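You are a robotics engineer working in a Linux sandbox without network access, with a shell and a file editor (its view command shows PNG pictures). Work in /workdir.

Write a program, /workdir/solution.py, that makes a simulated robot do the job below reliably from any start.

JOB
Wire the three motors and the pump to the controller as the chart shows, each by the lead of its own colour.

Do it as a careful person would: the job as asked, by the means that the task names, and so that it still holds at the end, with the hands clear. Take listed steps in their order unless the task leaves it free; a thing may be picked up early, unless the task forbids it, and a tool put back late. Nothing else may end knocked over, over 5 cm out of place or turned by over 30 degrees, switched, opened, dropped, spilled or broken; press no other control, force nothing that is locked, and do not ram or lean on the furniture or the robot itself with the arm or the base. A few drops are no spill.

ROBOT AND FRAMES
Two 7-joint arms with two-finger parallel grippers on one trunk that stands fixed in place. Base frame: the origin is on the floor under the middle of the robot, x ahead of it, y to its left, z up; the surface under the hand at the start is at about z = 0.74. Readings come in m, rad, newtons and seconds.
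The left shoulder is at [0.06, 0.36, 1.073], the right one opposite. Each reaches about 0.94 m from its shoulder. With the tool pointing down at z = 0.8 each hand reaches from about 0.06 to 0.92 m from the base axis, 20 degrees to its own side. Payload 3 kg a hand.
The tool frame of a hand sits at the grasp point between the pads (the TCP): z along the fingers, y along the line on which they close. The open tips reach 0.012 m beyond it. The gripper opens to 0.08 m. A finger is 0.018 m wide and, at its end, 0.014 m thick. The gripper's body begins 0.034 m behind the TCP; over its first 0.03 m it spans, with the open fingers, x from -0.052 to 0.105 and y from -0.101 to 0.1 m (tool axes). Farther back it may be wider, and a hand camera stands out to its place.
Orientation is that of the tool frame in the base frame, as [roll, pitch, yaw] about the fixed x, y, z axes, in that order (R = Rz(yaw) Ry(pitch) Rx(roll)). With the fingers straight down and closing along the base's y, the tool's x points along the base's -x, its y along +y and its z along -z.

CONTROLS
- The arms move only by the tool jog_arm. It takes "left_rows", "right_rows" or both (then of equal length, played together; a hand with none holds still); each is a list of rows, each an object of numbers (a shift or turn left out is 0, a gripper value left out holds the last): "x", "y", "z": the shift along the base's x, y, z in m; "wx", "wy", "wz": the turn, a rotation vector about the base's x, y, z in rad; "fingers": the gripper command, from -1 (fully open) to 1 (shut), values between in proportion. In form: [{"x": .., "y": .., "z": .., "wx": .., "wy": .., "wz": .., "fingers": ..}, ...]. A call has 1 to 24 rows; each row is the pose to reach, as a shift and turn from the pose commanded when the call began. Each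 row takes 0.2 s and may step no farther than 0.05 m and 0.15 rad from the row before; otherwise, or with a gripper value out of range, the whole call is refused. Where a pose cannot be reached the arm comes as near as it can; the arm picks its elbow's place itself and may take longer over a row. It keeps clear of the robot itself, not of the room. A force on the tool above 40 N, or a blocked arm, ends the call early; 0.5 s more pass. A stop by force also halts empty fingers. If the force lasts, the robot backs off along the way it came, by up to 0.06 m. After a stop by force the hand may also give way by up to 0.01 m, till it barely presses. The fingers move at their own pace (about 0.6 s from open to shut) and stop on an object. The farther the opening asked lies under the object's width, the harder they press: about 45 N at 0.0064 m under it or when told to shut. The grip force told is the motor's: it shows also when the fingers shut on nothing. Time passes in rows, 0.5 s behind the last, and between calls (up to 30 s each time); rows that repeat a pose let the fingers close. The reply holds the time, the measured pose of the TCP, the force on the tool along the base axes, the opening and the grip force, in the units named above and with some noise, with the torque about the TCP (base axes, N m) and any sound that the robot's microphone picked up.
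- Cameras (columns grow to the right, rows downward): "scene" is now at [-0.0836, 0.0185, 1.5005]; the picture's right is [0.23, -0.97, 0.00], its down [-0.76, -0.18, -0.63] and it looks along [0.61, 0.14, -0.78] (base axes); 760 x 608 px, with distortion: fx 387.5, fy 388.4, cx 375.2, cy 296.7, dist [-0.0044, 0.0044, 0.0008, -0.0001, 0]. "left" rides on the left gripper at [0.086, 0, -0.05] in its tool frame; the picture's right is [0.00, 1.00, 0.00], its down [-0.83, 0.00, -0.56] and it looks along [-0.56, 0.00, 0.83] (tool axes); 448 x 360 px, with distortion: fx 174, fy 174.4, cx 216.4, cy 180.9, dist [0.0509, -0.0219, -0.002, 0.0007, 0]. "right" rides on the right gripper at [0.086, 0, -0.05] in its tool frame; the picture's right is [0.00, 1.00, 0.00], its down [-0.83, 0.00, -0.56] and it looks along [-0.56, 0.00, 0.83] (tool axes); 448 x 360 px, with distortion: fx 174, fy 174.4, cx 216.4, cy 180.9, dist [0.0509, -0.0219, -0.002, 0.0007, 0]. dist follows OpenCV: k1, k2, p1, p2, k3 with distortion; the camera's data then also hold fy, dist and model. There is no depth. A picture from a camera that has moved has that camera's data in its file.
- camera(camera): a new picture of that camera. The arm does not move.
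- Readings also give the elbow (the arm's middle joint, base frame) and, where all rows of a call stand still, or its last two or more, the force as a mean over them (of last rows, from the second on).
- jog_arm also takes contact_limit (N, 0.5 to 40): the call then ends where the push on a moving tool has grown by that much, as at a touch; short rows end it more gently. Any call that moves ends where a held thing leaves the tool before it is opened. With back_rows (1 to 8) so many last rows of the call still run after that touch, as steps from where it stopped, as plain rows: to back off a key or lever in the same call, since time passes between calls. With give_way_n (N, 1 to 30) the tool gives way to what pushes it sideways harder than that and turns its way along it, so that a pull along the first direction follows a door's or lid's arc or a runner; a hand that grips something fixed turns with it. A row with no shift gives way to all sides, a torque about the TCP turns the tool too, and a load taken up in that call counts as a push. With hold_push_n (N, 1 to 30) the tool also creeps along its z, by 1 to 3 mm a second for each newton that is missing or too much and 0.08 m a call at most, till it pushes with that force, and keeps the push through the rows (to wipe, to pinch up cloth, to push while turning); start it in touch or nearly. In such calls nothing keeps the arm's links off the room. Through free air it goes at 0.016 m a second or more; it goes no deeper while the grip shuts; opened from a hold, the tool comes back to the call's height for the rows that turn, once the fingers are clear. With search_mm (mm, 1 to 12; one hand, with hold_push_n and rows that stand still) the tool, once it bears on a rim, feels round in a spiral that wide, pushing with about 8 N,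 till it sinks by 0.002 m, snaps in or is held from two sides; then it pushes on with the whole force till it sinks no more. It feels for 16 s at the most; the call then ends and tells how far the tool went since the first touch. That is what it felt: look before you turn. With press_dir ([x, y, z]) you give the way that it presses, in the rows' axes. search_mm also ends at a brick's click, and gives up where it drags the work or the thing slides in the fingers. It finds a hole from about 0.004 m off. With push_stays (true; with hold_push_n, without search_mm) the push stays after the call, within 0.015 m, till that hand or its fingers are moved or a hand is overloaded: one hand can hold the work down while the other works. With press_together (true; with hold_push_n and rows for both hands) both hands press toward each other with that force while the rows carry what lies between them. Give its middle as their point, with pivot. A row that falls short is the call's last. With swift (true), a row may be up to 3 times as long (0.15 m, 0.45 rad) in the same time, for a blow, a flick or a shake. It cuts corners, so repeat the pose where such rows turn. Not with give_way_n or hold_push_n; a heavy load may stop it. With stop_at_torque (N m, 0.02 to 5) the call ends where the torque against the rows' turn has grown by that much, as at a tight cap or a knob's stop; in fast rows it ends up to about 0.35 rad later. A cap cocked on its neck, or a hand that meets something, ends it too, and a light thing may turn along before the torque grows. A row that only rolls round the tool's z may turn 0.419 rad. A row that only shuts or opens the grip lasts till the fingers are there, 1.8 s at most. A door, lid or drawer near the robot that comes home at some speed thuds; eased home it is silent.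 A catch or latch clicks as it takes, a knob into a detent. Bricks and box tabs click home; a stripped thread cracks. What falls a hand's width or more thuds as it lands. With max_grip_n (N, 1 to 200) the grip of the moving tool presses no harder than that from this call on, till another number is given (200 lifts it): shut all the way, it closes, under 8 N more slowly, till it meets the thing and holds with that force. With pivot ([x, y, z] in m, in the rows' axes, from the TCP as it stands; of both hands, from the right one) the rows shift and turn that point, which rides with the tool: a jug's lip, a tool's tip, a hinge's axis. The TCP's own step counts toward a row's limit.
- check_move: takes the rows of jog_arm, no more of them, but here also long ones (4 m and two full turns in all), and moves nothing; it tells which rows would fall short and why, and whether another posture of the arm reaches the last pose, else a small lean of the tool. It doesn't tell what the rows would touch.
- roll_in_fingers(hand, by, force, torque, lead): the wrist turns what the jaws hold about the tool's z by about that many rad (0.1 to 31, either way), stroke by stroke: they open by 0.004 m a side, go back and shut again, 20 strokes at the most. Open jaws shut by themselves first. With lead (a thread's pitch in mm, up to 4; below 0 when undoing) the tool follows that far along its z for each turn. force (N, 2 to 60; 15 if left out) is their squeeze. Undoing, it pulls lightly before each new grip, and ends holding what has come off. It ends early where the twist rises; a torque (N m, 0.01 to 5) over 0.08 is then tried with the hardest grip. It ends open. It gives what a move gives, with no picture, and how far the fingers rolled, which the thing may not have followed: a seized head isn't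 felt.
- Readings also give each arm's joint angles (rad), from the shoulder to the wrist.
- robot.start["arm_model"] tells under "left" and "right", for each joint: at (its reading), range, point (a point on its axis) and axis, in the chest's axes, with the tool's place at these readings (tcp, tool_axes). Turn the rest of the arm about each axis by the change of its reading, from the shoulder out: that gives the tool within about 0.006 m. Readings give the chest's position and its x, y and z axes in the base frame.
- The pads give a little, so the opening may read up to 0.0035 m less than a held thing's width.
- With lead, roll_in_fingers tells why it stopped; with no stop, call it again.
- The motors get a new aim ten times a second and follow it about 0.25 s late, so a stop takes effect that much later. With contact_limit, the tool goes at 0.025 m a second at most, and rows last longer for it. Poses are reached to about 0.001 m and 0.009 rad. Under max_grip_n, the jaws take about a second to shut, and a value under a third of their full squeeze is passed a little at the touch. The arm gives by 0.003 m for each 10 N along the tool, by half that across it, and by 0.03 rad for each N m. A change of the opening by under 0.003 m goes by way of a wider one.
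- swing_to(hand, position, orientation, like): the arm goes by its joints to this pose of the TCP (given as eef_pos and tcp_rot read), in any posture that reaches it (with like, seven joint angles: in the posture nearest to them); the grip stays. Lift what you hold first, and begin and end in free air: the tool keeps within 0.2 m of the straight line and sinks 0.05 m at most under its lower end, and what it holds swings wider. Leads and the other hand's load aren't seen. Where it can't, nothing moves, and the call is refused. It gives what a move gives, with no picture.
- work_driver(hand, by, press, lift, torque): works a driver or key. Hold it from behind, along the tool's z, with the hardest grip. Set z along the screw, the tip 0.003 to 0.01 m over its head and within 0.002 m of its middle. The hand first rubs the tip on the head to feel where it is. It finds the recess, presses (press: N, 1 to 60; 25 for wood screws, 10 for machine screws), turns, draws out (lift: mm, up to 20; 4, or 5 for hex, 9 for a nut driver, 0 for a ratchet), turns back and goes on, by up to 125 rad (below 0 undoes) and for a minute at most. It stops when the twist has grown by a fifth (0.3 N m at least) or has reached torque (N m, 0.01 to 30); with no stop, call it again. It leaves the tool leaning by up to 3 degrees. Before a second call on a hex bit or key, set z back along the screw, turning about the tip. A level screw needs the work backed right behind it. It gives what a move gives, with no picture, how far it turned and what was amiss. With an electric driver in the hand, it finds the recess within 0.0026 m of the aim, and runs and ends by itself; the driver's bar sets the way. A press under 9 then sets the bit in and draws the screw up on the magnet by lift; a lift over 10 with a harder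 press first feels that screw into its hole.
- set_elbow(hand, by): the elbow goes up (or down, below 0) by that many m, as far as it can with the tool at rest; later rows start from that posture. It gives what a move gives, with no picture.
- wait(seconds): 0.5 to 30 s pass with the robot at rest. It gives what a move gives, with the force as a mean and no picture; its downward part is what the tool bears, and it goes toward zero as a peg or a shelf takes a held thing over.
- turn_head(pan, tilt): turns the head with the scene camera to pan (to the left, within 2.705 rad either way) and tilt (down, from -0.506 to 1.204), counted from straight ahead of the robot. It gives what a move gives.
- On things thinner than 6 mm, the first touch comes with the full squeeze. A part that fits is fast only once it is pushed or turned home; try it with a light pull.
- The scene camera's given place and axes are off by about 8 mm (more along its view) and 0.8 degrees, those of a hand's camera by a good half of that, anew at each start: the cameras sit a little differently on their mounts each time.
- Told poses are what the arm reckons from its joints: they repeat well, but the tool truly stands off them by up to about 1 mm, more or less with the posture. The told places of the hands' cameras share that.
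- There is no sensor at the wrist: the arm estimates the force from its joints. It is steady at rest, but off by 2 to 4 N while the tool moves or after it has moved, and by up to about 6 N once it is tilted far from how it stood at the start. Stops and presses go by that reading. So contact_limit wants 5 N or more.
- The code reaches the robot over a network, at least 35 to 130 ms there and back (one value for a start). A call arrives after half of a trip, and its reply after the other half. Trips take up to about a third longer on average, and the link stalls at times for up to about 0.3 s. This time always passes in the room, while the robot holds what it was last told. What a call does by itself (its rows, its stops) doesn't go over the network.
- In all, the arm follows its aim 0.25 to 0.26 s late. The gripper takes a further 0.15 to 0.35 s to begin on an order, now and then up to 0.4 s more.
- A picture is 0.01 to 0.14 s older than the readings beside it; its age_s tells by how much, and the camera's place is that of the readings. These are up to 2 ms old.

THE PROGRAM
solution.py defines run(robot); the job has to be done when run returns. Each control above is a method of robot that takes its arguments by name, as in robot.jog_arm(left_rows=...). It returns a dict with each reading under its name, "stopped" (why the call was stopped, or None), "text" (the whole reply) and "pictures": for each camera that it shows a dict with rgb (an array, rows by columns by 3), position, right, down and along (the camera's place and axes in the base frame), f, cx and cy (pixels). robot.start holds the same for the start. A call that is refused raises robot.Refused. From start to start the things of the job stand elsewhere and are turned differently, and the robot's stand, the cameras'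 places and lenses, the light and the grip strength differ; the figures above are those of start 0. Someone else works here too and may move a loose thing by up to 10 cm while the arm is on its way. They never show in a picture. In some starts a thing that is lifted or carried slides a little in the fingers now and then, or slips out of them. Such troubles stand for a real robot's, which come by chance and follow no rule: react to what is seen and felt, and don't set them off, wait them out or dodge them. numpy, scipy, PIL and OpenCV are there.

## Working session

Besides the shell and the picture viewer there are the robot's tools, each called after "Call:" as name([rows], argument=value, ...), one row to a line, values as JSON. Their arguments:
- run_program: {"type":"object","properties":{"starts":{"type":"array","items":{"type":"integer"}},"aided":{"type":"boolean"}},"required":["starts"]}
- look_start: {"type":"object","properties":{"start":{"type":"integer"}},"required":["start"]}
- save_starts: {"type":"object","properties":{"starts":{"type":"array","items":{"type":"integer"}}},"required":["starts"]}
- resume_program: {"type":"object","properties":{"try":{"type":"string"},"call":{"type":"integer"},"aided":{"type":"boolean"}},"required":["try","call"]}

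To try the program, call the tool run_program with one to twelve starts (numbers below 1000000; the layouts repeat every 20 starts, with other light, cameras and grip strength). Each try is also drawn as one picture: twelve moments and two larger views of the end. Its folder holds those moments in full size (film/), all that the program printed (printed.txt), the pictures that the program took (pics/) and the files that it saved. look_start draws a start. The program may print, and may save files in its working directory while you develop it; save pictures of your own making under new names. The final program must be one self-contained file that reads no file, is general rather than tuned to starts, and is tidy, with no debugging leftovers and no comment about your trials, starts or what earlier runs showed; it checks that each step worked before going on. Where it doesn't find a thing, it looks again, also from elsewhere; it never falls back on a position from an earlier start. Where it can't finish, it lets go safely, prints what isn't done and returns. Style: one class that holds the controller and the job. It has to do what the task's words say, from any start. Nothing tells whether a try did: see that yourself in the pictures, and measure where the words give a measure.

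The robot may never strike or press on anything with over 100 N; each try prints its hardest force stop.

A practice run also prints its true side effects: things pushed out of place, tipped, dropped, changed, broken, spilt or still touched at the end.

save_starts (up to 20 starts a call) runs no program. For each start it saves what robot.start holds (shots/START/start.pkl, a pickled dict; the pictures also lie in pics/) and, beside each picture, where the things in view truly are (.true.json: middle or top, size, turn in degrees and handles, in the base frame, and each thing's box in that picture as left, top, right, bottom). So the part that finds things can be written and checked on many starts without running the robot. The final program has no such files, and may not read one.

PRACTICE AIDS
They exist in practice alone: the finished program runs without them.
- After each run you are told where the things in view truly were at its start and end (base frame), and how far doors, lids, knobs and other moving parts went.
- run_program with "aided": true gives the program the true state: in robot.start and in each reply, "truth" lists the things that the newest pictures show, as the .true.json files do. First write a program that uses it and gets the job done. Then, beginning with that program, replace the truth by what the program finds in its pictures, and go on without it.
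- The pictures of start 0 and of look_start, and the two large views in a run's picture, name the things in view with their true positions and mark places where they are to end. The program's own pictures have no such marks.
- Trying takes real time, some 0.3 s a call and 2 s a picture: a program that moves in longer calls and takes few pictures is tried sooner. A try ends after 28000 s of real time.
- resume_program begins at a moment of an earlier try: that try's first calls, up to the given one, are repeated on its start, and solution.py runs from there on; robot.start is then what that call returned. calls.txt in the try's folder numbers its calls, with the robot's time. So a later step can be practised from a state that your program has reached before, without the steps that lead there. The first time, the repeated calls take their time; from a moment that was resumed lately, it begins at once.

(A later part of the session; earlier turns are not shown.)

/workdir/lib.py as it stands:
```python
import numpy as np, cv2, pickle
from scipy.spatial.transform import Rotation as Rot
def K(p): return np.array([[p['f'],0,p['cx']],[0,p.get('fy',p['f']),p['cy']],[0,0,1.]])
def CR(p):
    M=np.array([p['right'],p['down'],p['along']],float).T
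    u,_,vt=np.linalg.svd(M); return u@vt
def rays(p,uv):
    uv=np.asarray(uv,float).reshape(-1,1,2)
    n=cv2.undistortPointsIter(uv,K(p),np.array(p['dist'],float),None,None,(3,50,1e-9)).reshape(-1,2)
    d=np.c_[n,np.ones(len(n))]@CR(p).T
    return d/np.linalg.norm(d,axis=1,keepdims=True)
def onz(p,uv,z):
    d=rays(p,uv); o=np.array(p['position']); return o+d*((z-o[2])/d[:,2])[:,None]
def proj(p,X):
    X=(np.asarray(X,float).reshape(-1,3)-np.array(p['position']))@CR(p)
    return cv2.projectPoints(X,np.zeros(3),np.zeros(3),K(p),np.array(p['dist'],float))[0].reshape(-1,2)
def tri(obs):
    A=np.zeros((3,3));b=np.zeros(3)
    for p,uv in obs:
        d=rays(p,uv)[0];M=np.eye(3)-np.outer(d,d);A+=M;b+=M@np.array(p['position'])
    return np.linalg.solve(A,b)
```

```bash
cd /workdir; ls runs/002_start0 runs/002_start0/*/; cat runs/002_start0/calls.txt | cut -c1-200; sed -n 2,30p runs/002_start0/printed.txt | cut -c1-300
cat > show.py <<'E'
import sys,pickle,cv2,numpy as np
def load(f):
    if f.endswith('.pkl'): return pickle.load(open(f,'rb'))['pic']['rgb'][:,:,::-1].copy()
    return cv2.imread(f)
sc=float(sys.argv[1]); nc=int(sys.argv[2])
ims=[]
for f in sys.argv[3:]:
    im=cv2.resize(load(f),None,fx=sc,fy=sc,interpolation=cv2.INTER_CUBIC if sc>=1 else cv2.INTER_AREA)
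    cv2.putText(im,f.split('/')[-1],(5,15),0,.5,(255,0,255),1); ims.append(im)
H=max(i.shape[0] for i in ims);W=max(i.shape[1] for i in ims)
nr=(len(ims)+nc-1)//nc
o=np.zeros((H*nr,W*nc,3),np.uint8)
for k,i in enumerate(ims): o[k//nc*H:k//nc*H+i.shape[0],k%nc*W:k%nc*W+i.shape[1]]=i
cv2.imwrite('v/z.png',o)
E
python3 show.py 2 2 runs/002_start0/snap_{1,2,3,4}.pkl; cp v/z.png v/a.png;  python3 show.py 2 2 runs/002_start0/snap_{6,7,8,9}.pkl; cp v/z.png v/b.png; python3 show.py 2 2 runs/002_start0/snap_{10,11,12,13}.pkl
```

```text
runs/002_start0:
calls.txt
film
film.png
pics
printed.txt
snap_1.pkl
snap_10.pkl
snap_11.pkl
snap_12.pkl
snap_13.pkl
snap_14.pkl
snap_2.pkl
snap_3.pkl
snap_4.pkl
snap_5.pkl
snap_6.pkl
snap_7.pkl
snap_8.pkl
snap_9.pkl
solution.py

runs/002_start0/film/:
00_0s.png
01_5s.png
02_5s.png
03_8s.png
04_13s.png
05_13s.png
06_22s.png
07_22s.png
08_27s.png
09_30s.png
10_30s.png
11_30s.png

runs/002_start0/pics/:
000_left.json
000_left.png
000_right.json
000_right.png
000_scene.json
000_scene.png
003_right.json
003_right.png
006_right.json
006_right.png
008_right.json
008_right.png
010_right.json
010_right.png
011_scene.json
011_scene.png
014_right.json
014_right.png
016_right.json
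016_right.png
020_right.json
020_right.png
022_right.json
022_right.png
025_right.json
025_right.png
027_right.json
027_right.png
029_right.json
029_right.png
032_left.json
032_left.png
033_scene.json
033_scene.png
1 1.6 s jog_arm
2 3.7 s jog_arm
3 3.8 s camera
4 5.0 s jog_arm
5 5.2 s camera
6 6.4 s jog_arm
7 6.6 s camera
8 7.4 s jog_arm
9 7.6 s camera
10 7.7 s camera
11 8.9 s jog_arm
12 10.6 s jog_arm
13 10.7 s camera
14 11.8 s jog_arm
15 11.9 s camera
16 13.3 s jog_arm
17 16.8 s jog_arm
18 16.9 s camera
19 18.2 s jog_arm
20 18.3 s camera
21 21.5 s jog_arm
22 21.7 s camera
23 24.9 s jog_arm
24 25.0 s camera
25 26.5 s jog_arm
26 26.6 s camera
27 29.3 s jog_arm
28 29.4 s camera
29 29.5 s camera
move left [0.45 0.45 1.05] -> [0.4496 0.4506 1.0498] None [-0.5, -2.6, 0.0] [-0.068, -0.429, -0.155, 2.566, -0.073, 1.004, -0.171] []
time: 1.6
left_eef_pos: [0.4496, 0.4506, 1.0498]
left_tcp_rot: [-3.138, 0.0, -3.142]
left_contact_force: [-0.5, -2.6, 0.0]
left_moment: [0.37, -0.09, 0.06]
left_opening: 0.08
left_finger_force: 0.0
left_joint angles: [-0.068, -0.429, -0.155, 2.566, -0.073, 1.004, -0.171]
left_elbow: [0.0019, 0.369, 1.3941]
right_eef_pos: [0.4067, -0.0604, 1.0578]
right_tcp_rot: [-3.14, 0.0, 3.138]
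right_contact_force: [-0.7, -1.4, 1.5]
right_moment: [0.06, 0.01, 0.04]
right_opening: 0.08
right_finger_force: 0.1
right_joint angles: [0.538, -0.255, 0.168, 2.382, 0.047, 1.011, 0.679]
right_elbow: [0.0518, -0.3489, 1.399]
left joints allow a turn about the tool's z of: [4.189, -3.142]
chest position: [-0.0001, -0.0003, 1.073]
chest axes: [[1.0, 0.0, 0.0001], [0.0, 1.0, 0.0002], [-0.0001, -0.0002, 1.0]]
head pan, tilt: [0.227, 0.892]
dict_keys(['stopped', 'text', 'time', 'left_eef_pos', 'left_tcp_rot', 'left_contact_force', 'left_moment', 'left_opening', 'left_finger_force', 'left_joint angles', 'left_elbow', 'right_eef_pos', 'right_tcp_rot', 'right_contact_force', 'right_moment', 'right_opening', 'right_finger_force', 'right_jo
move right [0.55 0.11 0.92] -> [0.5501 0.1101 0.9203] None [-1.6, -0.1, -0.2] [0.607, 0.569, 0.185, 1.665, -0.127, 0.923, 0.843] []
taken dict_keys(['stopped', 'text', 'taken', 'truth', 'pictures'])
move right [0.6  0.11 0.83] -> [0.5999 0.11   0.8303] None [-1.2, -1.5, 1.5] [0.59, 0.817, 0.155, 1.489, -0.147, 0.841, 0.791] []
move right [0.635 0.096 0.81 ] -> [0.6349 0.0961 0.8099] None [-1.5, -0.8, -0.4] [0.714, 0.827, -0.033, 1.59, -0.342, 0.522, 0.977] []
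move right [0.64  0.096 0.79 ] -> [0.6399 0.0963 0.7894] None [-1.3, -0.4, 1.2] [0.717, 0.88, -0.044, 1.559, -0.347, 0.494, 0.986] []
move right [0.6   0.096 0.83 ] -> [0.6    0.0954 0.83  ] None [0.3, -1.1, -1.2] [0.749, 0.716, -0.04, 1.737, -0.354, 0.487, 1.016] []
```

View /workdir/v/a.png

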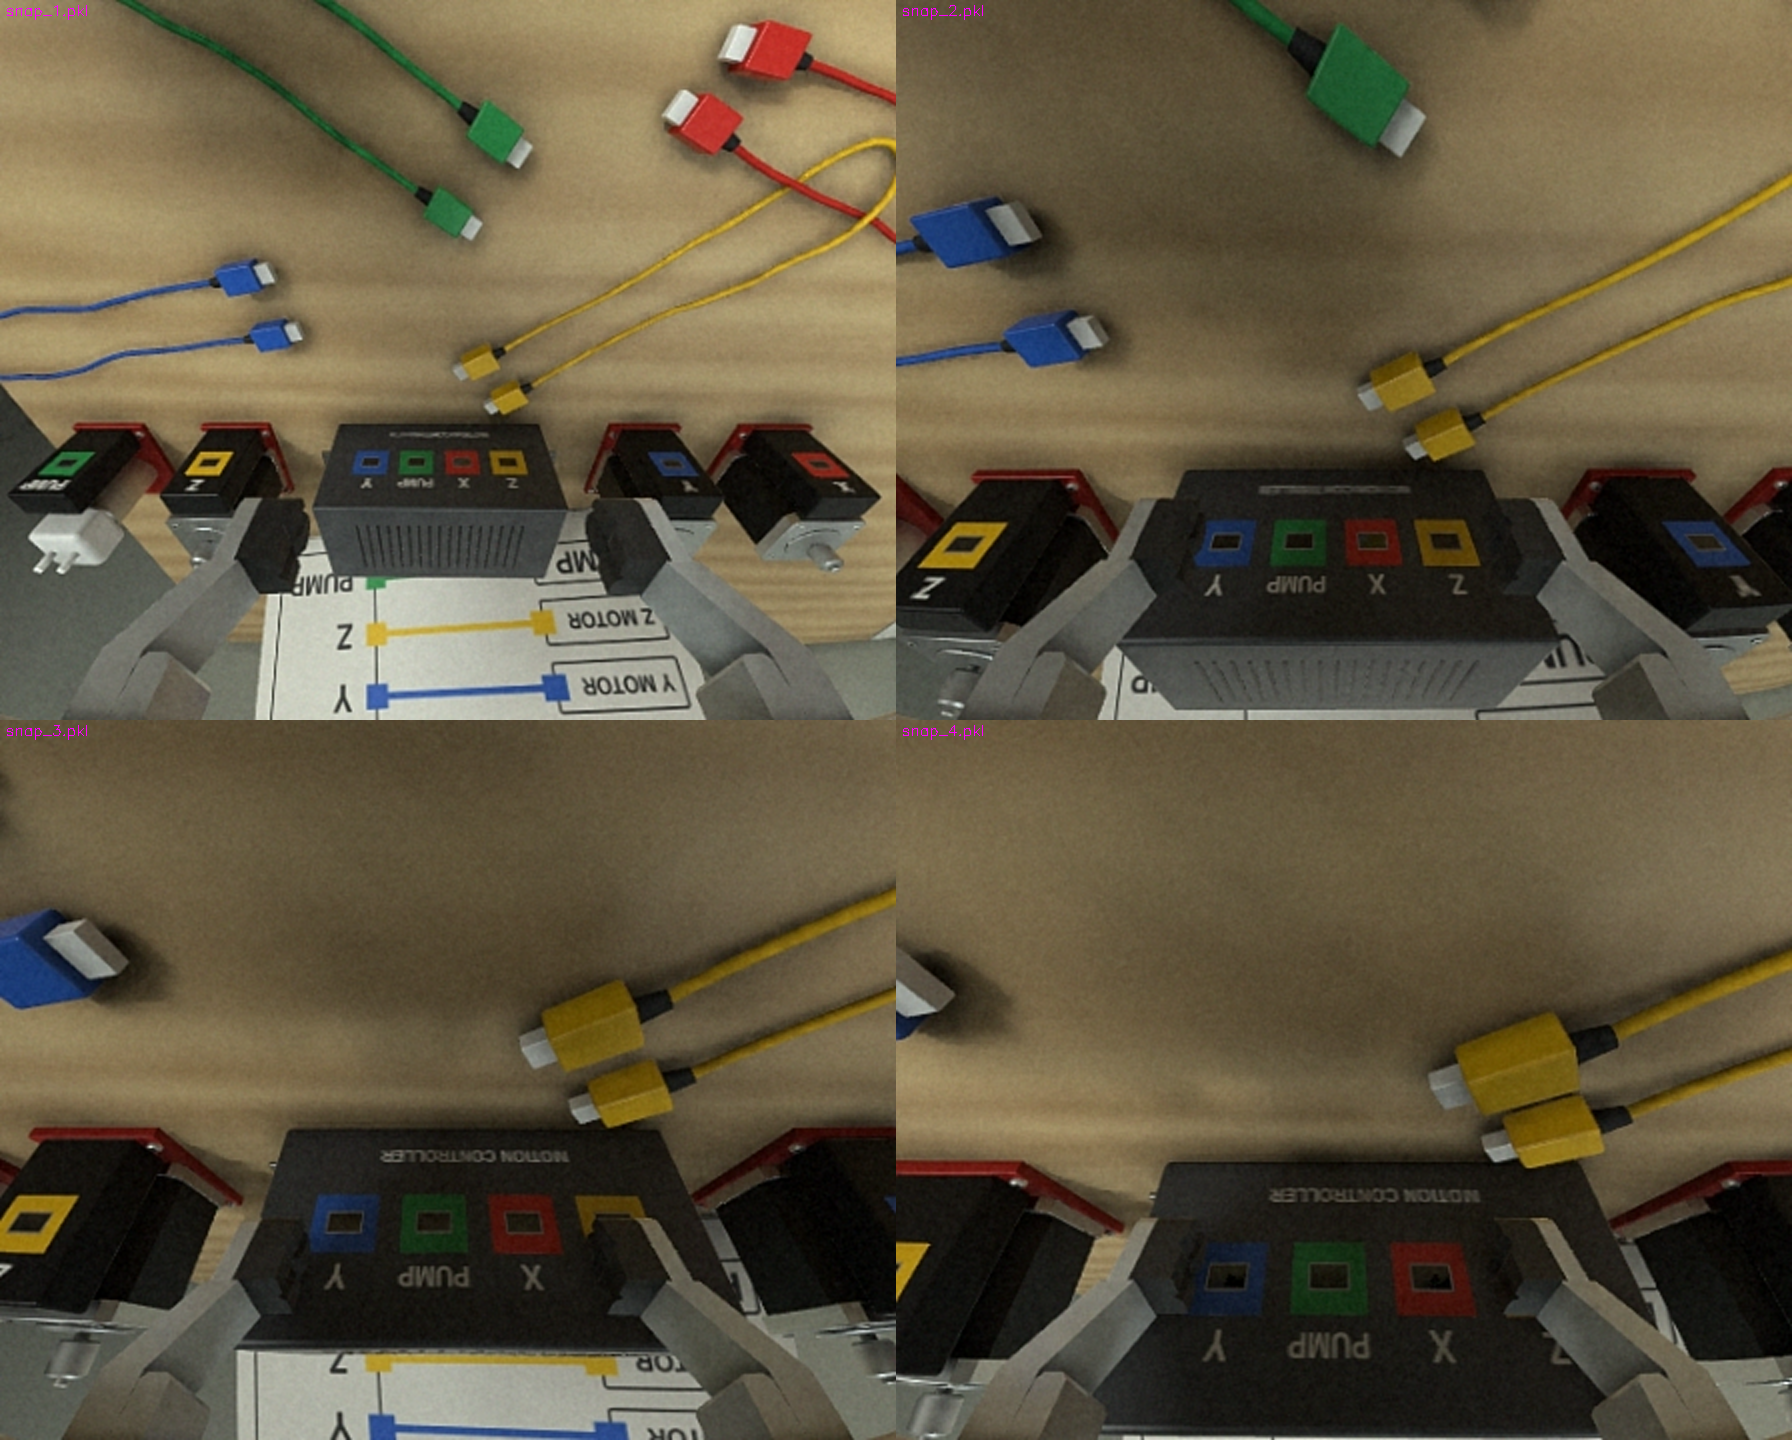

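View /workdir/v/b.png

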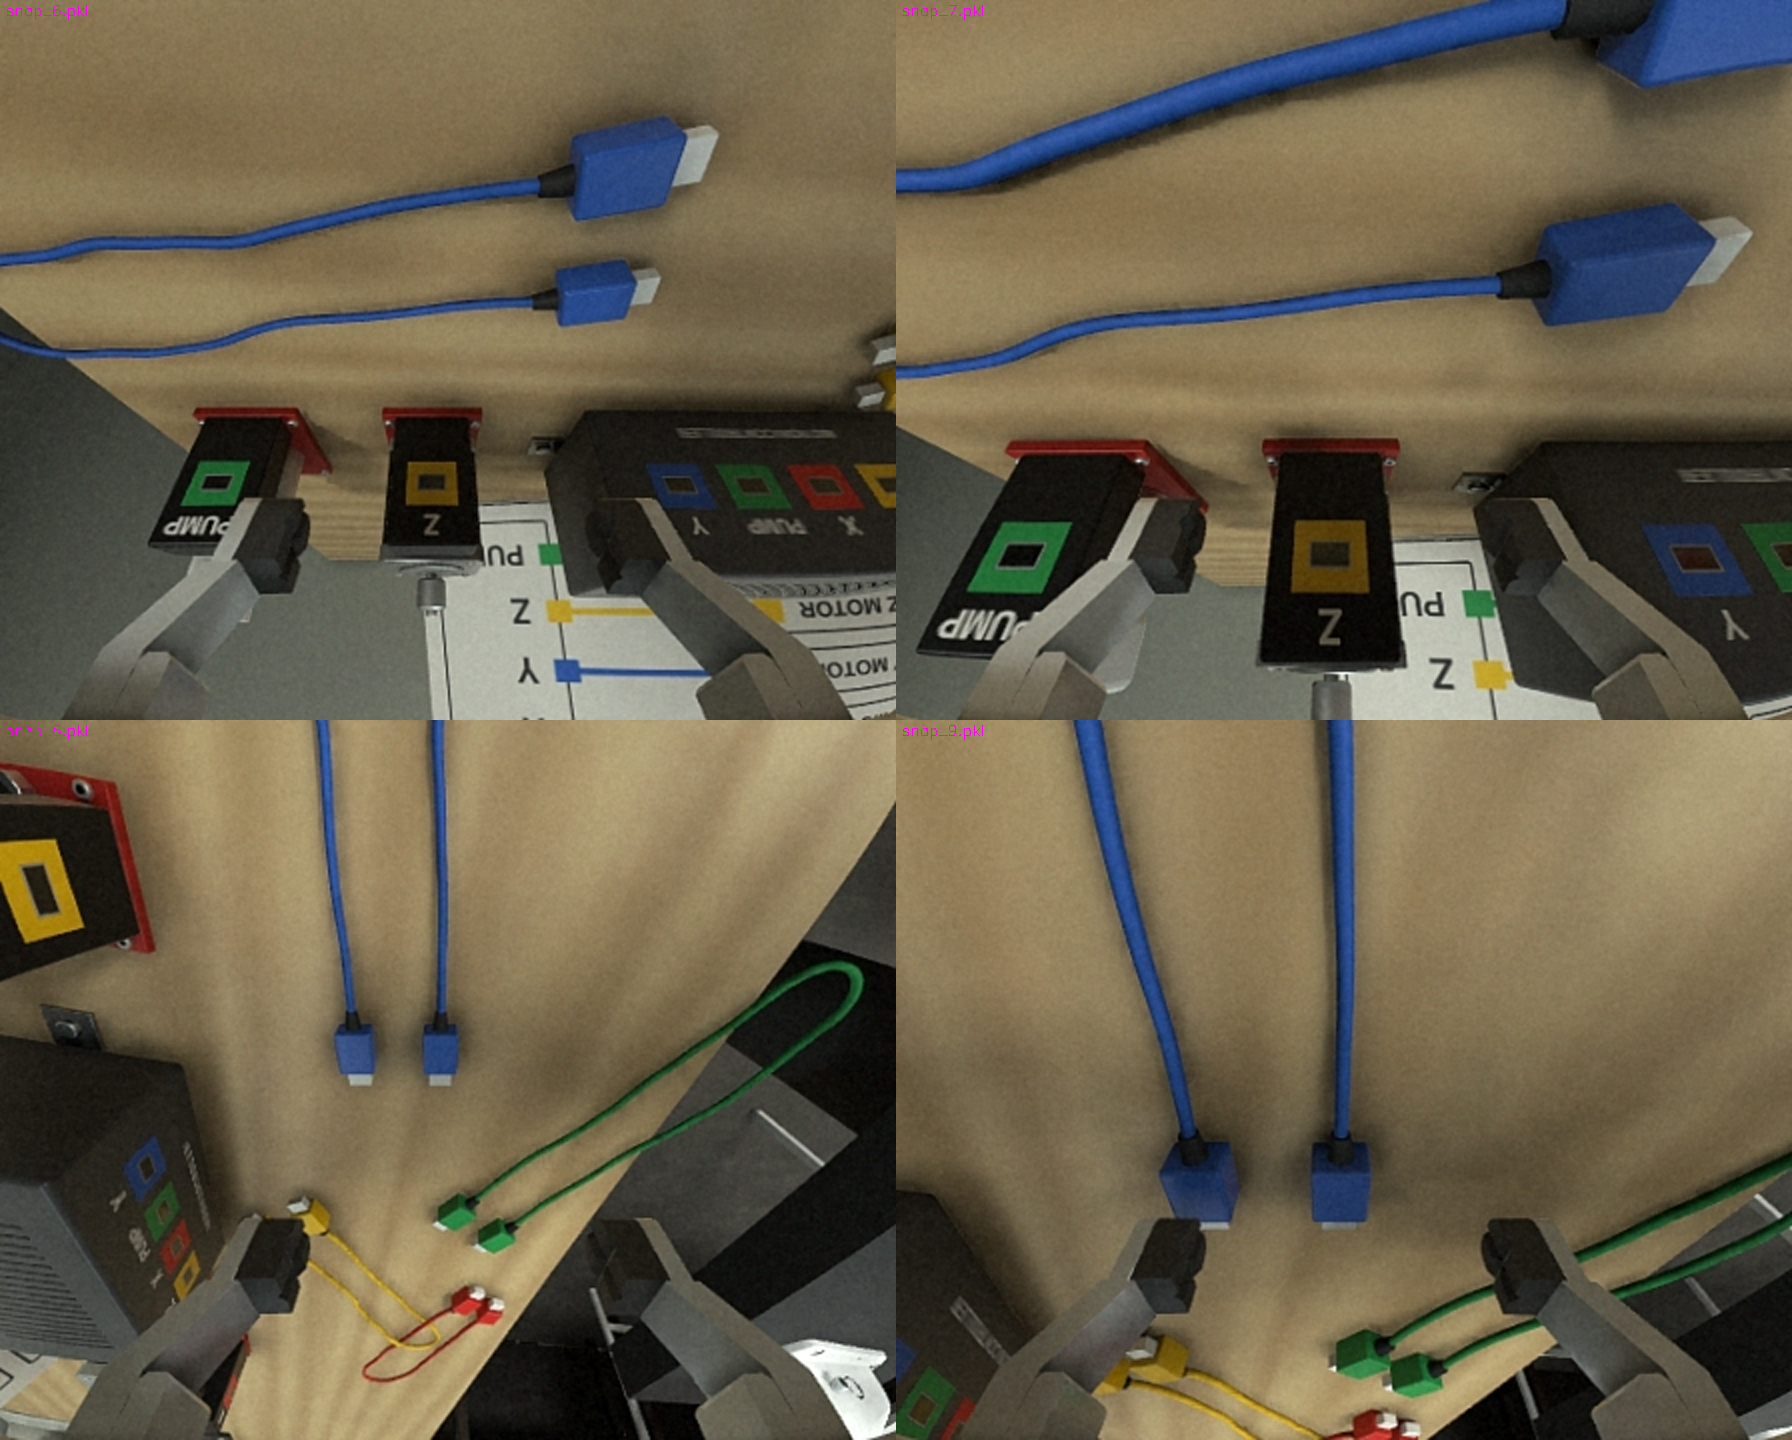

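View /workdir/v/z.png

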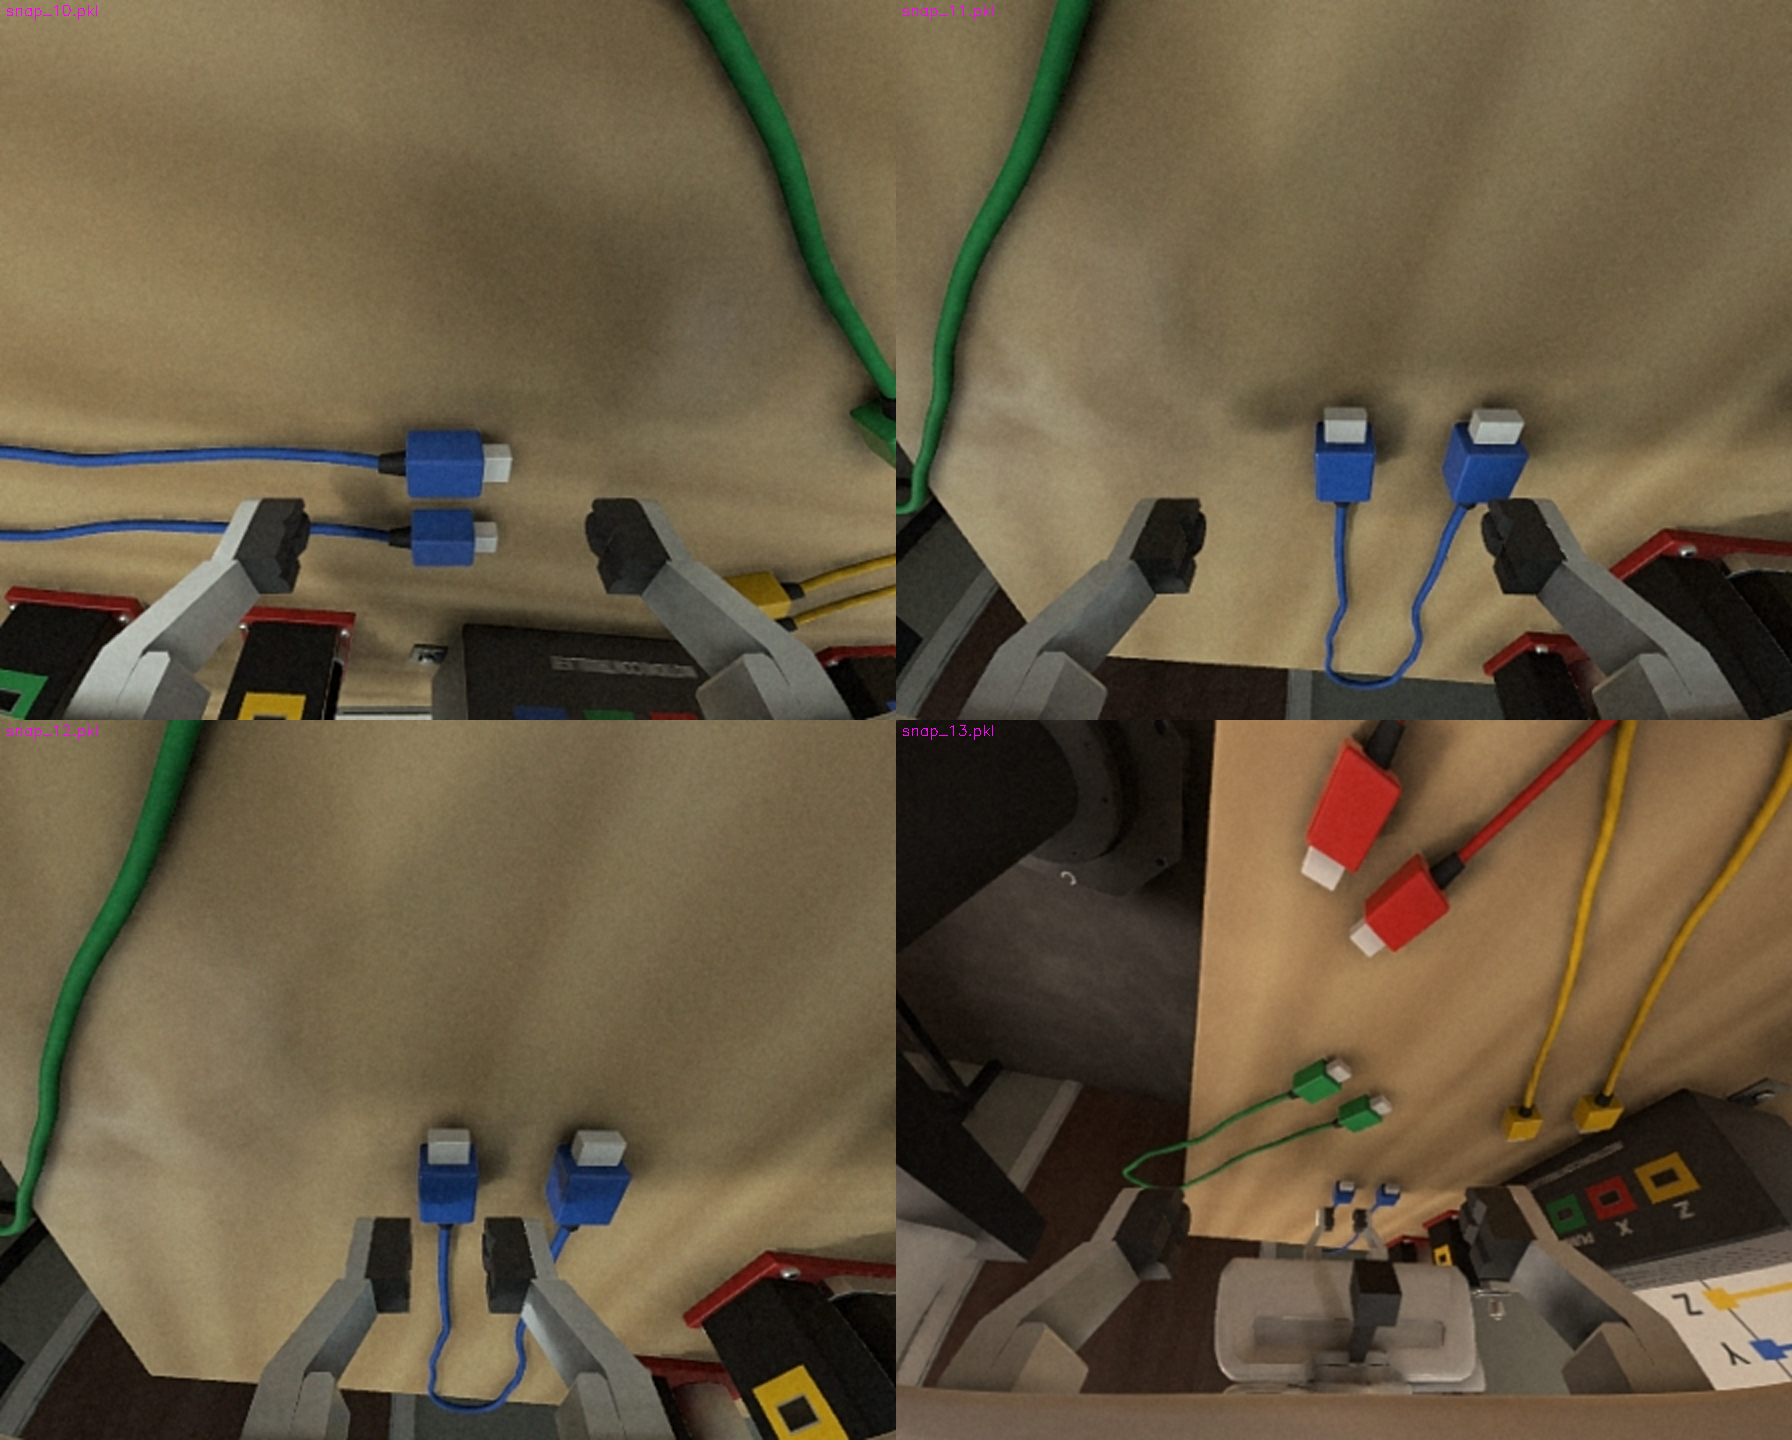

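```bash
cd /workdir; cat > t1.py <<'E'
from lib import *
np.set_printoptions(precision=4,suppress=True)
S={i:pickle.load(open(f'runs/002_start0/snap_{i}.pkl','rb')) for i in range(1,15)}
P={i:S[i]['pic'] for i in S}
h=lambda u,v:((u%896)/2-.25,(v%720)/2-.25)
print('green ctl',tri([(P[1],h(416,462)),(P[2],h(1298,542)),(P[3],h(433,1222)),(P[4],h(1329,1277)),(P[6],h(753,485)),(P[8],h(161,1213))]))
print('Z',tri([(P[1],h(210,464)),(P[2],h(963,544)),(P[3],h(30,1222)),(P[6],h(432,483)),(P[7],h(1330,554)),(P[8],h(42,888))]))
def rect(p,o,a,b,na,nb,res):
    A,B=np.meshgrid((np.arange(na)-na/2)*res,(np.arange(nb)-nb/2)*res)
    X=np.array(o)+A[...,None]*np.array(a)+B[...,None]*np.array(b)
    uv=proj(p,X).reshape(nb,na,2).astype(np.float32)
    im=cv2.remap(p['rgb'][:,:,::-1].copy(),uv[...,0],uv[...,1],cv2.INTER_CUBIC)
    im=np.clip(im*1.7,0,255).astype(np.uint8)
    for k in range(-40,41):
        x=int(na/2+k*.001/res);y=int(nb/2+k*.001/res);L=14 if k%5==0 else 6
        cv2.line(im,(x,0),(x,L),(255,255,255));cv2.line(im,(0,y),(L,y),(255,255,255))
    return im
r=[rect(P[4],[.668,.096,.78],[0,-1,0],[0,0,-1],500,400,1e-4),rect(P[7],[.668,-.065,.78],[0,-1,0],[0,0,-1],500,400,1e-4),rect(P[8],[.668,-.065,.78],[0,-1,0],[0,0,-1],500,400,1e-4)]
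a=np.radians(101);ax=[np.cos(a),np.sin(a),0];sd=[np.sin(a),-np.cos(a),0]
r2=[rect(P[6],[.543,-.019,.754],ax,sd,500,400,1e-4),rect(P[6],[.543,-.019,.7505],ax,sd,500,400,1e-4),rect(P[11],np.array([.543,-.019,.747])+.021*np.array(ax),sd,[0,0,-1],500,400,1e-4)]
cv2.imwrite('v/z.png',np.vstack([np.hstack(r),np.hstack(r2)]))
print(S[5]['truth'][-1])
E
python3 t1.py; python3 show.py 1.2 2 runs/002_start0/snap_{5,14}.pkl; cp v/z.png v/a.png; python3 t1.py >/dev/null
```

```text
green ctl [0.6787 0.0941 0.7892]
Z [ 0.6815 -0.0666  0.7875]
{'name': 'wiring chart', 'centre': [0.927, 0.138, 0.873], 'size': [0.42, 0.193, 0.265], 'yaw': -79.0, 'tilt': 0, 'foot_top_z': [0.74, 1.005]}
```

View /workdir/v/z.png

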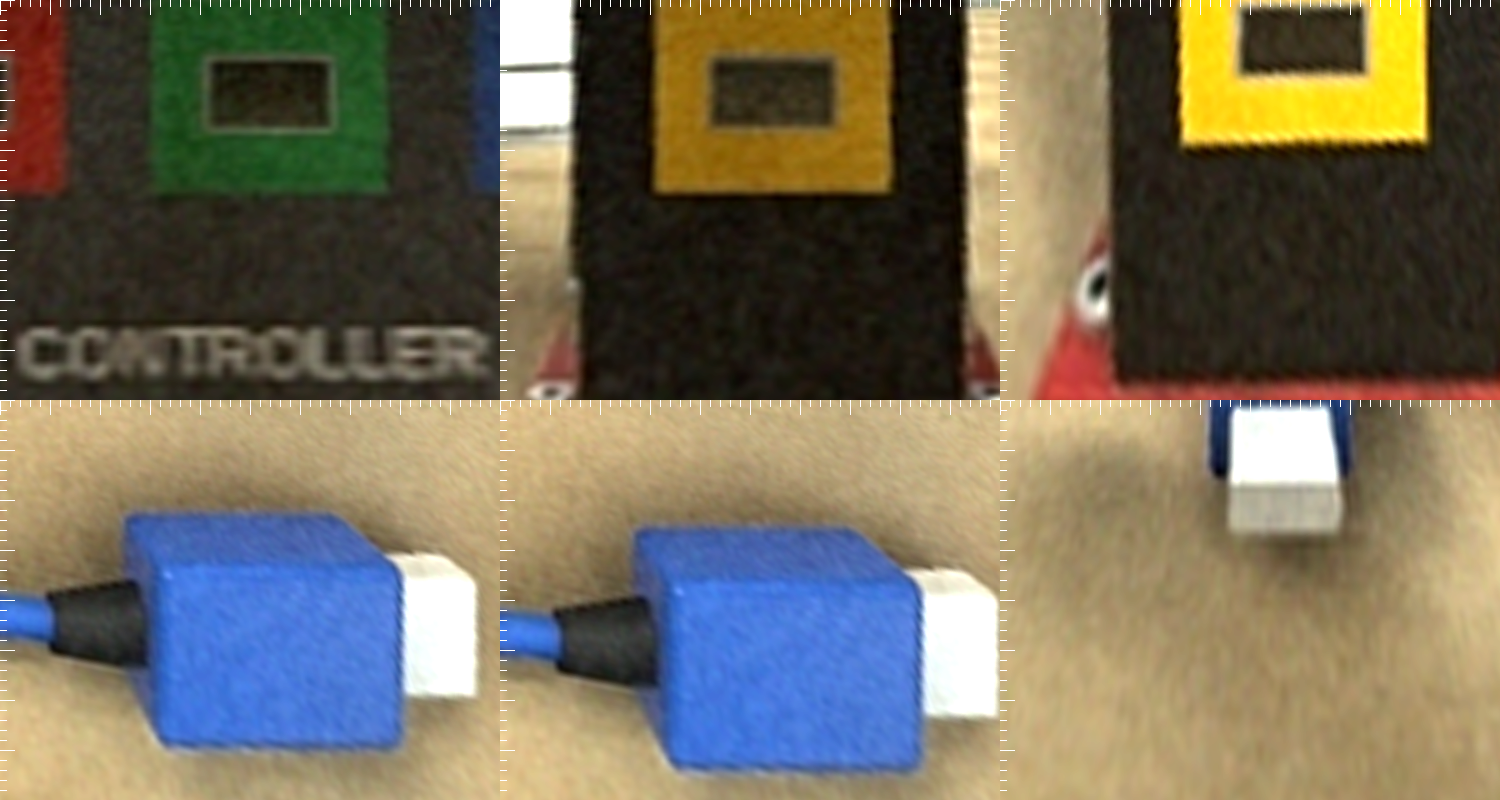

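View /workdir/runs/002_start0/film.png

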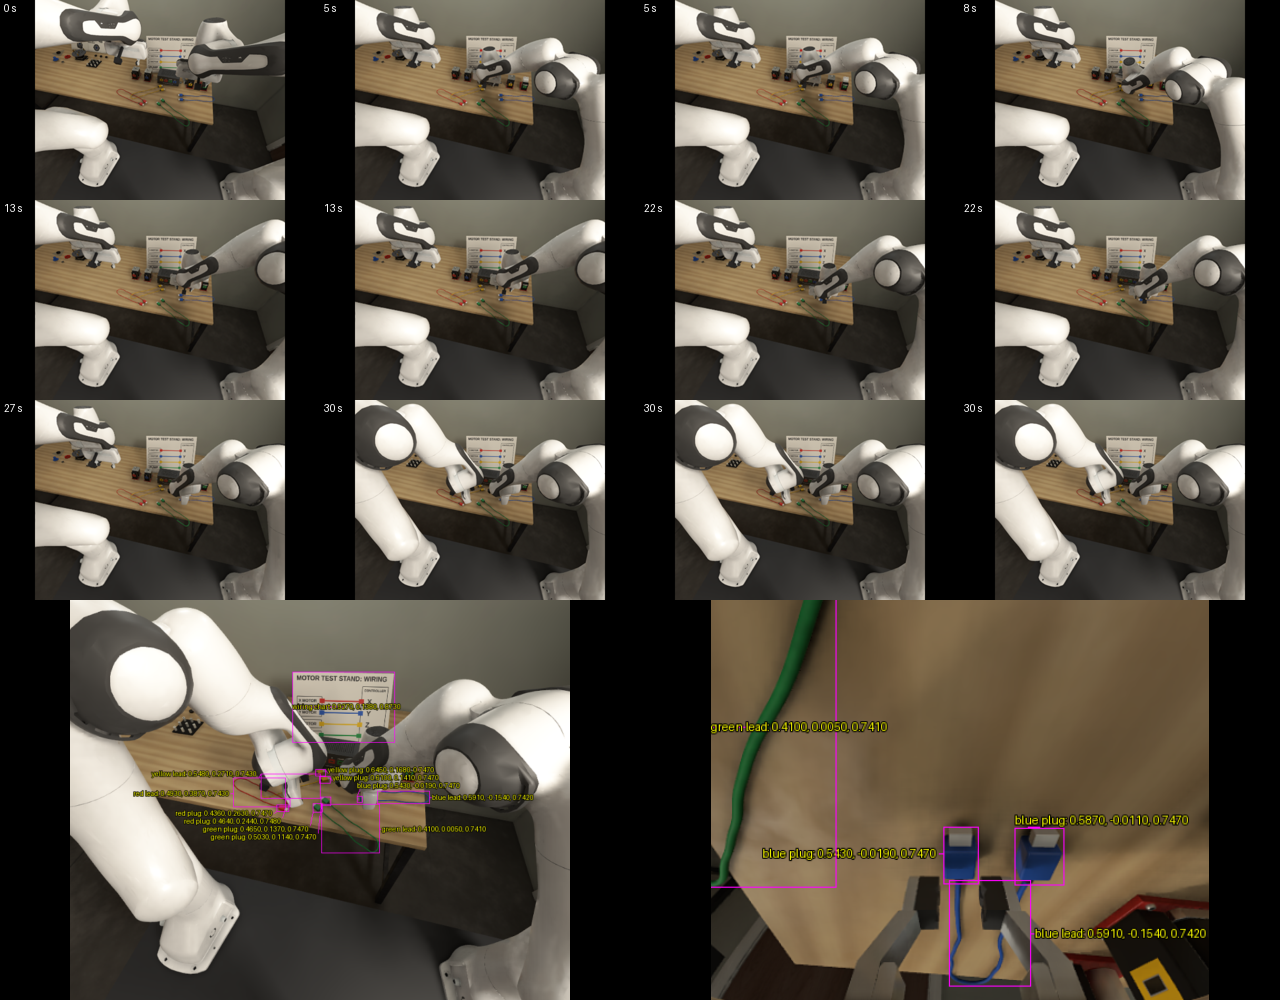

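```bash
cd /workdir; cat > t2.py <<'E'
from lib import *
import json
np.set_printoptions(precision=2,suppress=True,linewidth=200)
for s in range(20):
    d=pickle.load(open(f'shots/{s}/start.pkl','rb'))
    for c in ('left','right','scene'):
        if c=='scene' and s%4: continue
        im=d['pictures'][c]['rgb']; hsv=cv2.cvtColor(im.astype(np.float32)/255,cv2.COLOR_RGB2HSV)
        o={}
        for th in json.load(open(f'shots/{s}/pics/000_{c}.true.json'))['things']:
            if 'plug' in th['name']:
                l,t,r,b=th['box']; px=hsv[max(t,0):b,max(l,0):r].reshape(-1,3)
                if len(px)<30: continue
                h0={'r':0,'b':220,'y':45,'g':140}[th['name'][0]]
                q=px[np.abs((px[:,0]-h0+180)%360-180)<22]
                if len(q)<8: continue
                q=q[np.argsort(-q[:,1]*q[:,2])[:max(4,len(px)//6)]]
                q[:,0]=(q[:,0]+30)%360-30
                o[th['name'][0]]=np.median(q,0)
            if th['name']=='red lead':
                l,t,r,b=th['box']; o['w']=np.median(hsv[max(t,0):b,max(l,0):r].reshape(-1,3),0)
        print(s,c[0],' '.join(f'{k}[{o[k][0]:.0f} {o[k][1]:.2f} {o[k][2]:.2f}]' for k in 'wyrgb' if k in o))
E
python3 t2.py
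```

```text
0 l w[31 0.49 0.56] y[40 0.83 0.60] r[4 0.74 0.63] g[128 0.60 0.39] b[220 0.66 0.49]
0 r w[39 0.38 0.65] y[46 0.76 0.69] r[2 0.63 0.73] g[136 0.52 0.53] b[219 0.67 0.67]
0 s w[32 0.49 0.55] y[40 0.84 0.57] r[4 0.72 0.60] g[126 0.52 0.38] b[221 0.64 0.46]
1 l w[32 0.41 0.70] y[44 0.87 0.97] r[3 0.73 0.71] g[134 0.59 0.53] b[225 0.59 0.54]
1 r w[32 0.41 0.53] y[42 0.72 0.80] r[2 0.78 0.55] g[137 0.65 0.41] b[222 0.62 0.66]
2 l w[32 0.38 0.61] y[43 0.72 0.71] r[3 0.68 0.67] g[137 0.63 0.44] b[222 0.73 0.57]Traceback (most recent call last):
  File "/workdir/t2.py", line 21, in <module>
    l,t,r,b=th['box']; o['w']=np.median(hsv[max(t,0):b,max(l,0):r].reshape(-1,3),0)
            ~~^^^^^^^
KeyError: 'box'
```

```bash
cd /workdir; sed -i "s/            if 'plug' in th\['name'\]:/            if 'box' not in th: continue\n            if 'plug' in th['name']:/" t2.py; python3 t2.py
```

```text
0 l w[31 0.49 0.56] y[40 0.83 0.60] r[4 0.74 0.63] g[128 0.60 0.39] b[220 0.66 0.49]
0 r w[39 0.38 0.65] y[46 0.76 0.69] r[2 0.63 0.73] g[136 0.52 0.53] b[219 0.67 0.67]
0 s w[32 0.49 0.55] y[40 0.84 0.57] r[4 0.72 0.60] g[126 0.52 0.38] b[221 0.64 0.46]
1 l w[32 0.41 0.70] y[44 0.87 0.97] r[3 0.73 0.71] g[134 0.59 0.53] b[225 0.59 0.54]
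1 r w[32 0.41 0.53] y[42 0.72 0.80] r[2 0.78 0.55] g[137 0.65 0.41] b[222 0.62 0.66]
2 l w[32 0.38 0.61] y[43 0.72 0.71] r[3 0.68 0.67] g[137 0.63 0.44] b[222 0.73 0.57]
2 r y[42 0.71 0.67] g[134 0.48 0.44] b[224 0.59 0.56]
3 l w[35 0.41 0.58] y[45 0.81 0.72] r[4 0.77 0.68] g[137 0.71 0.49] b[220 0.73 0.57]
3 r w[40 0.37 0.56] y[48 0.80 0.68] r[4 0.71 0.65] g[136 0.62 0.51] b[221 0.70 0.56]
4 l w[34 0.35 0.65] y[46 0.81 0.78] r[2 0.76 0.66] b[221 0.74 0.64]
4 r w[35 0.40 0.54] y[44 0.69 0.72] r[3 0.74 0.58] g[136 0.59 0.44] b[222 0.60 0.58]
4 s w[35 0.36 0.56] y[48 0.71 0.68] r[3 0.65 0.55] g[138 0.56 0.45] b[221 0.70 0.51]
5 l w[32 0.47 0.49] y[41 0.84 0.57] r[4 0.74 0.50] g[133 0.66 0.41] b[221 0.68 0.42]
5 r w[32 0.41 0.57] y[43 0.74 0.79] r[3 0.76 0.67] g[136 0.62 0.56] b[223 0.61 0.66]
6 l w[32 0.37 0.53] y[45 0.76 0.69] r[2 0.77 0.64] g[139 0.67 0.45] b[222 0.72 0.54]
6 r w[32 0.37 0.46] y[44 0.79 0.56] r[1 0.68 0.58] g[138 0.60 0.42] b[222 0.73 0.49]
7 l w[31 0.41 0.56] y[43 0.85 0.69] r[3 0.76 0.60] b[222 0.70 0.54]
7 r w[32 0.40 0.46] y[43 0.70 0.60] r[2 0.71 0.52] g[137 0.59 0.42] b[224 0.60 0.51]
8 l w[37 0.40 0.60] y[46 0.80 0.68] r[4 0.73 0.65] b[220 0.72 0.47]
8 r w[34 0.46 0.66] y[42 0.73 0.79] r[4 0.82 0.72] g[130 0.57 0.44] b[223 0.51 0.53]
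8 s w[34 0.47 0.44] y[43 0.83 0.52] r[4 0.76 0.46] g[130 0.57 0.28] b[221 0.67 0.31]
9 l w[30 0.44 0.55] y[42 0.82 0.63] r[3 0.80 0.55] g[135 0.67 0.38] b[222 0.72 0.49]
9 r w[31 0.42 0.47] y[42 0.71 0.62] r[2 0.72 0.53] g[135 0.50 0.42] b[223 0.64 0.53]
10 l w[37 0.43 0.58] y[46 0.87 0.77] r[5 0.80 0.65] g[134 0.70 0.49] b[219 0.70 0.52]
10 r w[37 0.40 0.56] y[46 0.75 0.80] r[3 0.71 0.69] g[136 0.58 0.55] b[220 0.64 0.62]
11 l w[31 0.42 0.72] y[42 0.80 0.87] r[3 0.75 0.78] g[135 0.67 0.43] b[220 0.71 0.45]
11 r g[134 0.58 0.40] b[223 0.62 0.45]
12 l y[42 0.80 0.66] r[20 0.11 0.71] g[133 0.57 0.42] b[222 0.66 0.58]
12 r y[43 0.80 0.66] g[136 0.64 0.42] b[223 0.67 0.62]
12 s w[29 0.45 0.57] y[39 0.80 0.55] r[3 0.74 0.61] g[129 0.53 0.33] b[223 0.62 0.43]
13 l w[32 0.44 0.66] y[43 0.82 0.72] r[3 0.74 0.65] g[133 0.62 0.47] b[221 0.70 0.54]
13 r w[33 0.46 0.53] y[43 0.80 0.65] r[4 0.79 0.60] g[132 0.63 0.45] b[222 0.60 0.53]
14 l w[38 0.31 0.47] y[49 0.81 0.73] r[1 0.68 0.62] g[141 0.63 0.47] b[221 0.78 0.60]
14 r w[33 0.39 0.60] y[45 0.74 0.90] r[2 0.68 0.76] g[137 0.60 0.60] b[222 0.69 0.67]
15 l w[35 0.41 0.56] y[46 0.82 0.72] r[3 0.80 0.58] g[139 0.74 0.39] b[221 0.70 0.51]
15 r w[33 0.44 0.56] y[44 0.76 0.77] r[4 0.75 0.62] g[133 0.60 0.44] b[224 0.55 0.54]
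16 l w[32 0.37 0.47] y[45 0.83 0.68] r[2 0.78 0.60] g[138 0.68 0.42] b[221 0.74 0.49]
16 r w[31 0.41 0.51] y[43 0.80 0.71] r[2 0.70 0.64] g[135 0.53 0.45] b[222 0.68 0.52]
16 s w[30 0.41 0.51] y[42 0.79 0.73] r[3 0.75 0.62] g[134 0.61 0.40] b[223 0.69 0.47]
17 l y[45 0.73 0.75] b[223 0.70 0.66]
17 r w[34 0.33 0.45] y[47 0.79 0.65] r[1 0.73 0.52] g[140 0.61 0.43] b[224 0.64 0.62]
18 l w[33 0.39 0.58] y[45 0.83 0.75] r[3 0.78 0.69] g[137 0.70 0.50] b[220 0.75 0.57]
18 r w[33 0.38 0.66] y[45 0.77 0.85] r[1 0.69 0.78] g[138 0.58 0.58] b[222 0.66 0.68]
19 l w[35 0.39 0.62] y[45 0.85 0.81] r[3 0.77 0.66] g[136 0.68 0.48] b[220 0.73 0.58]
19 r w[35 0.39 0.51] y[45 0.78 0.70] r[2 0.67 0.59] g[134 0.55 0.45] b[222 0.64 0.55]
```

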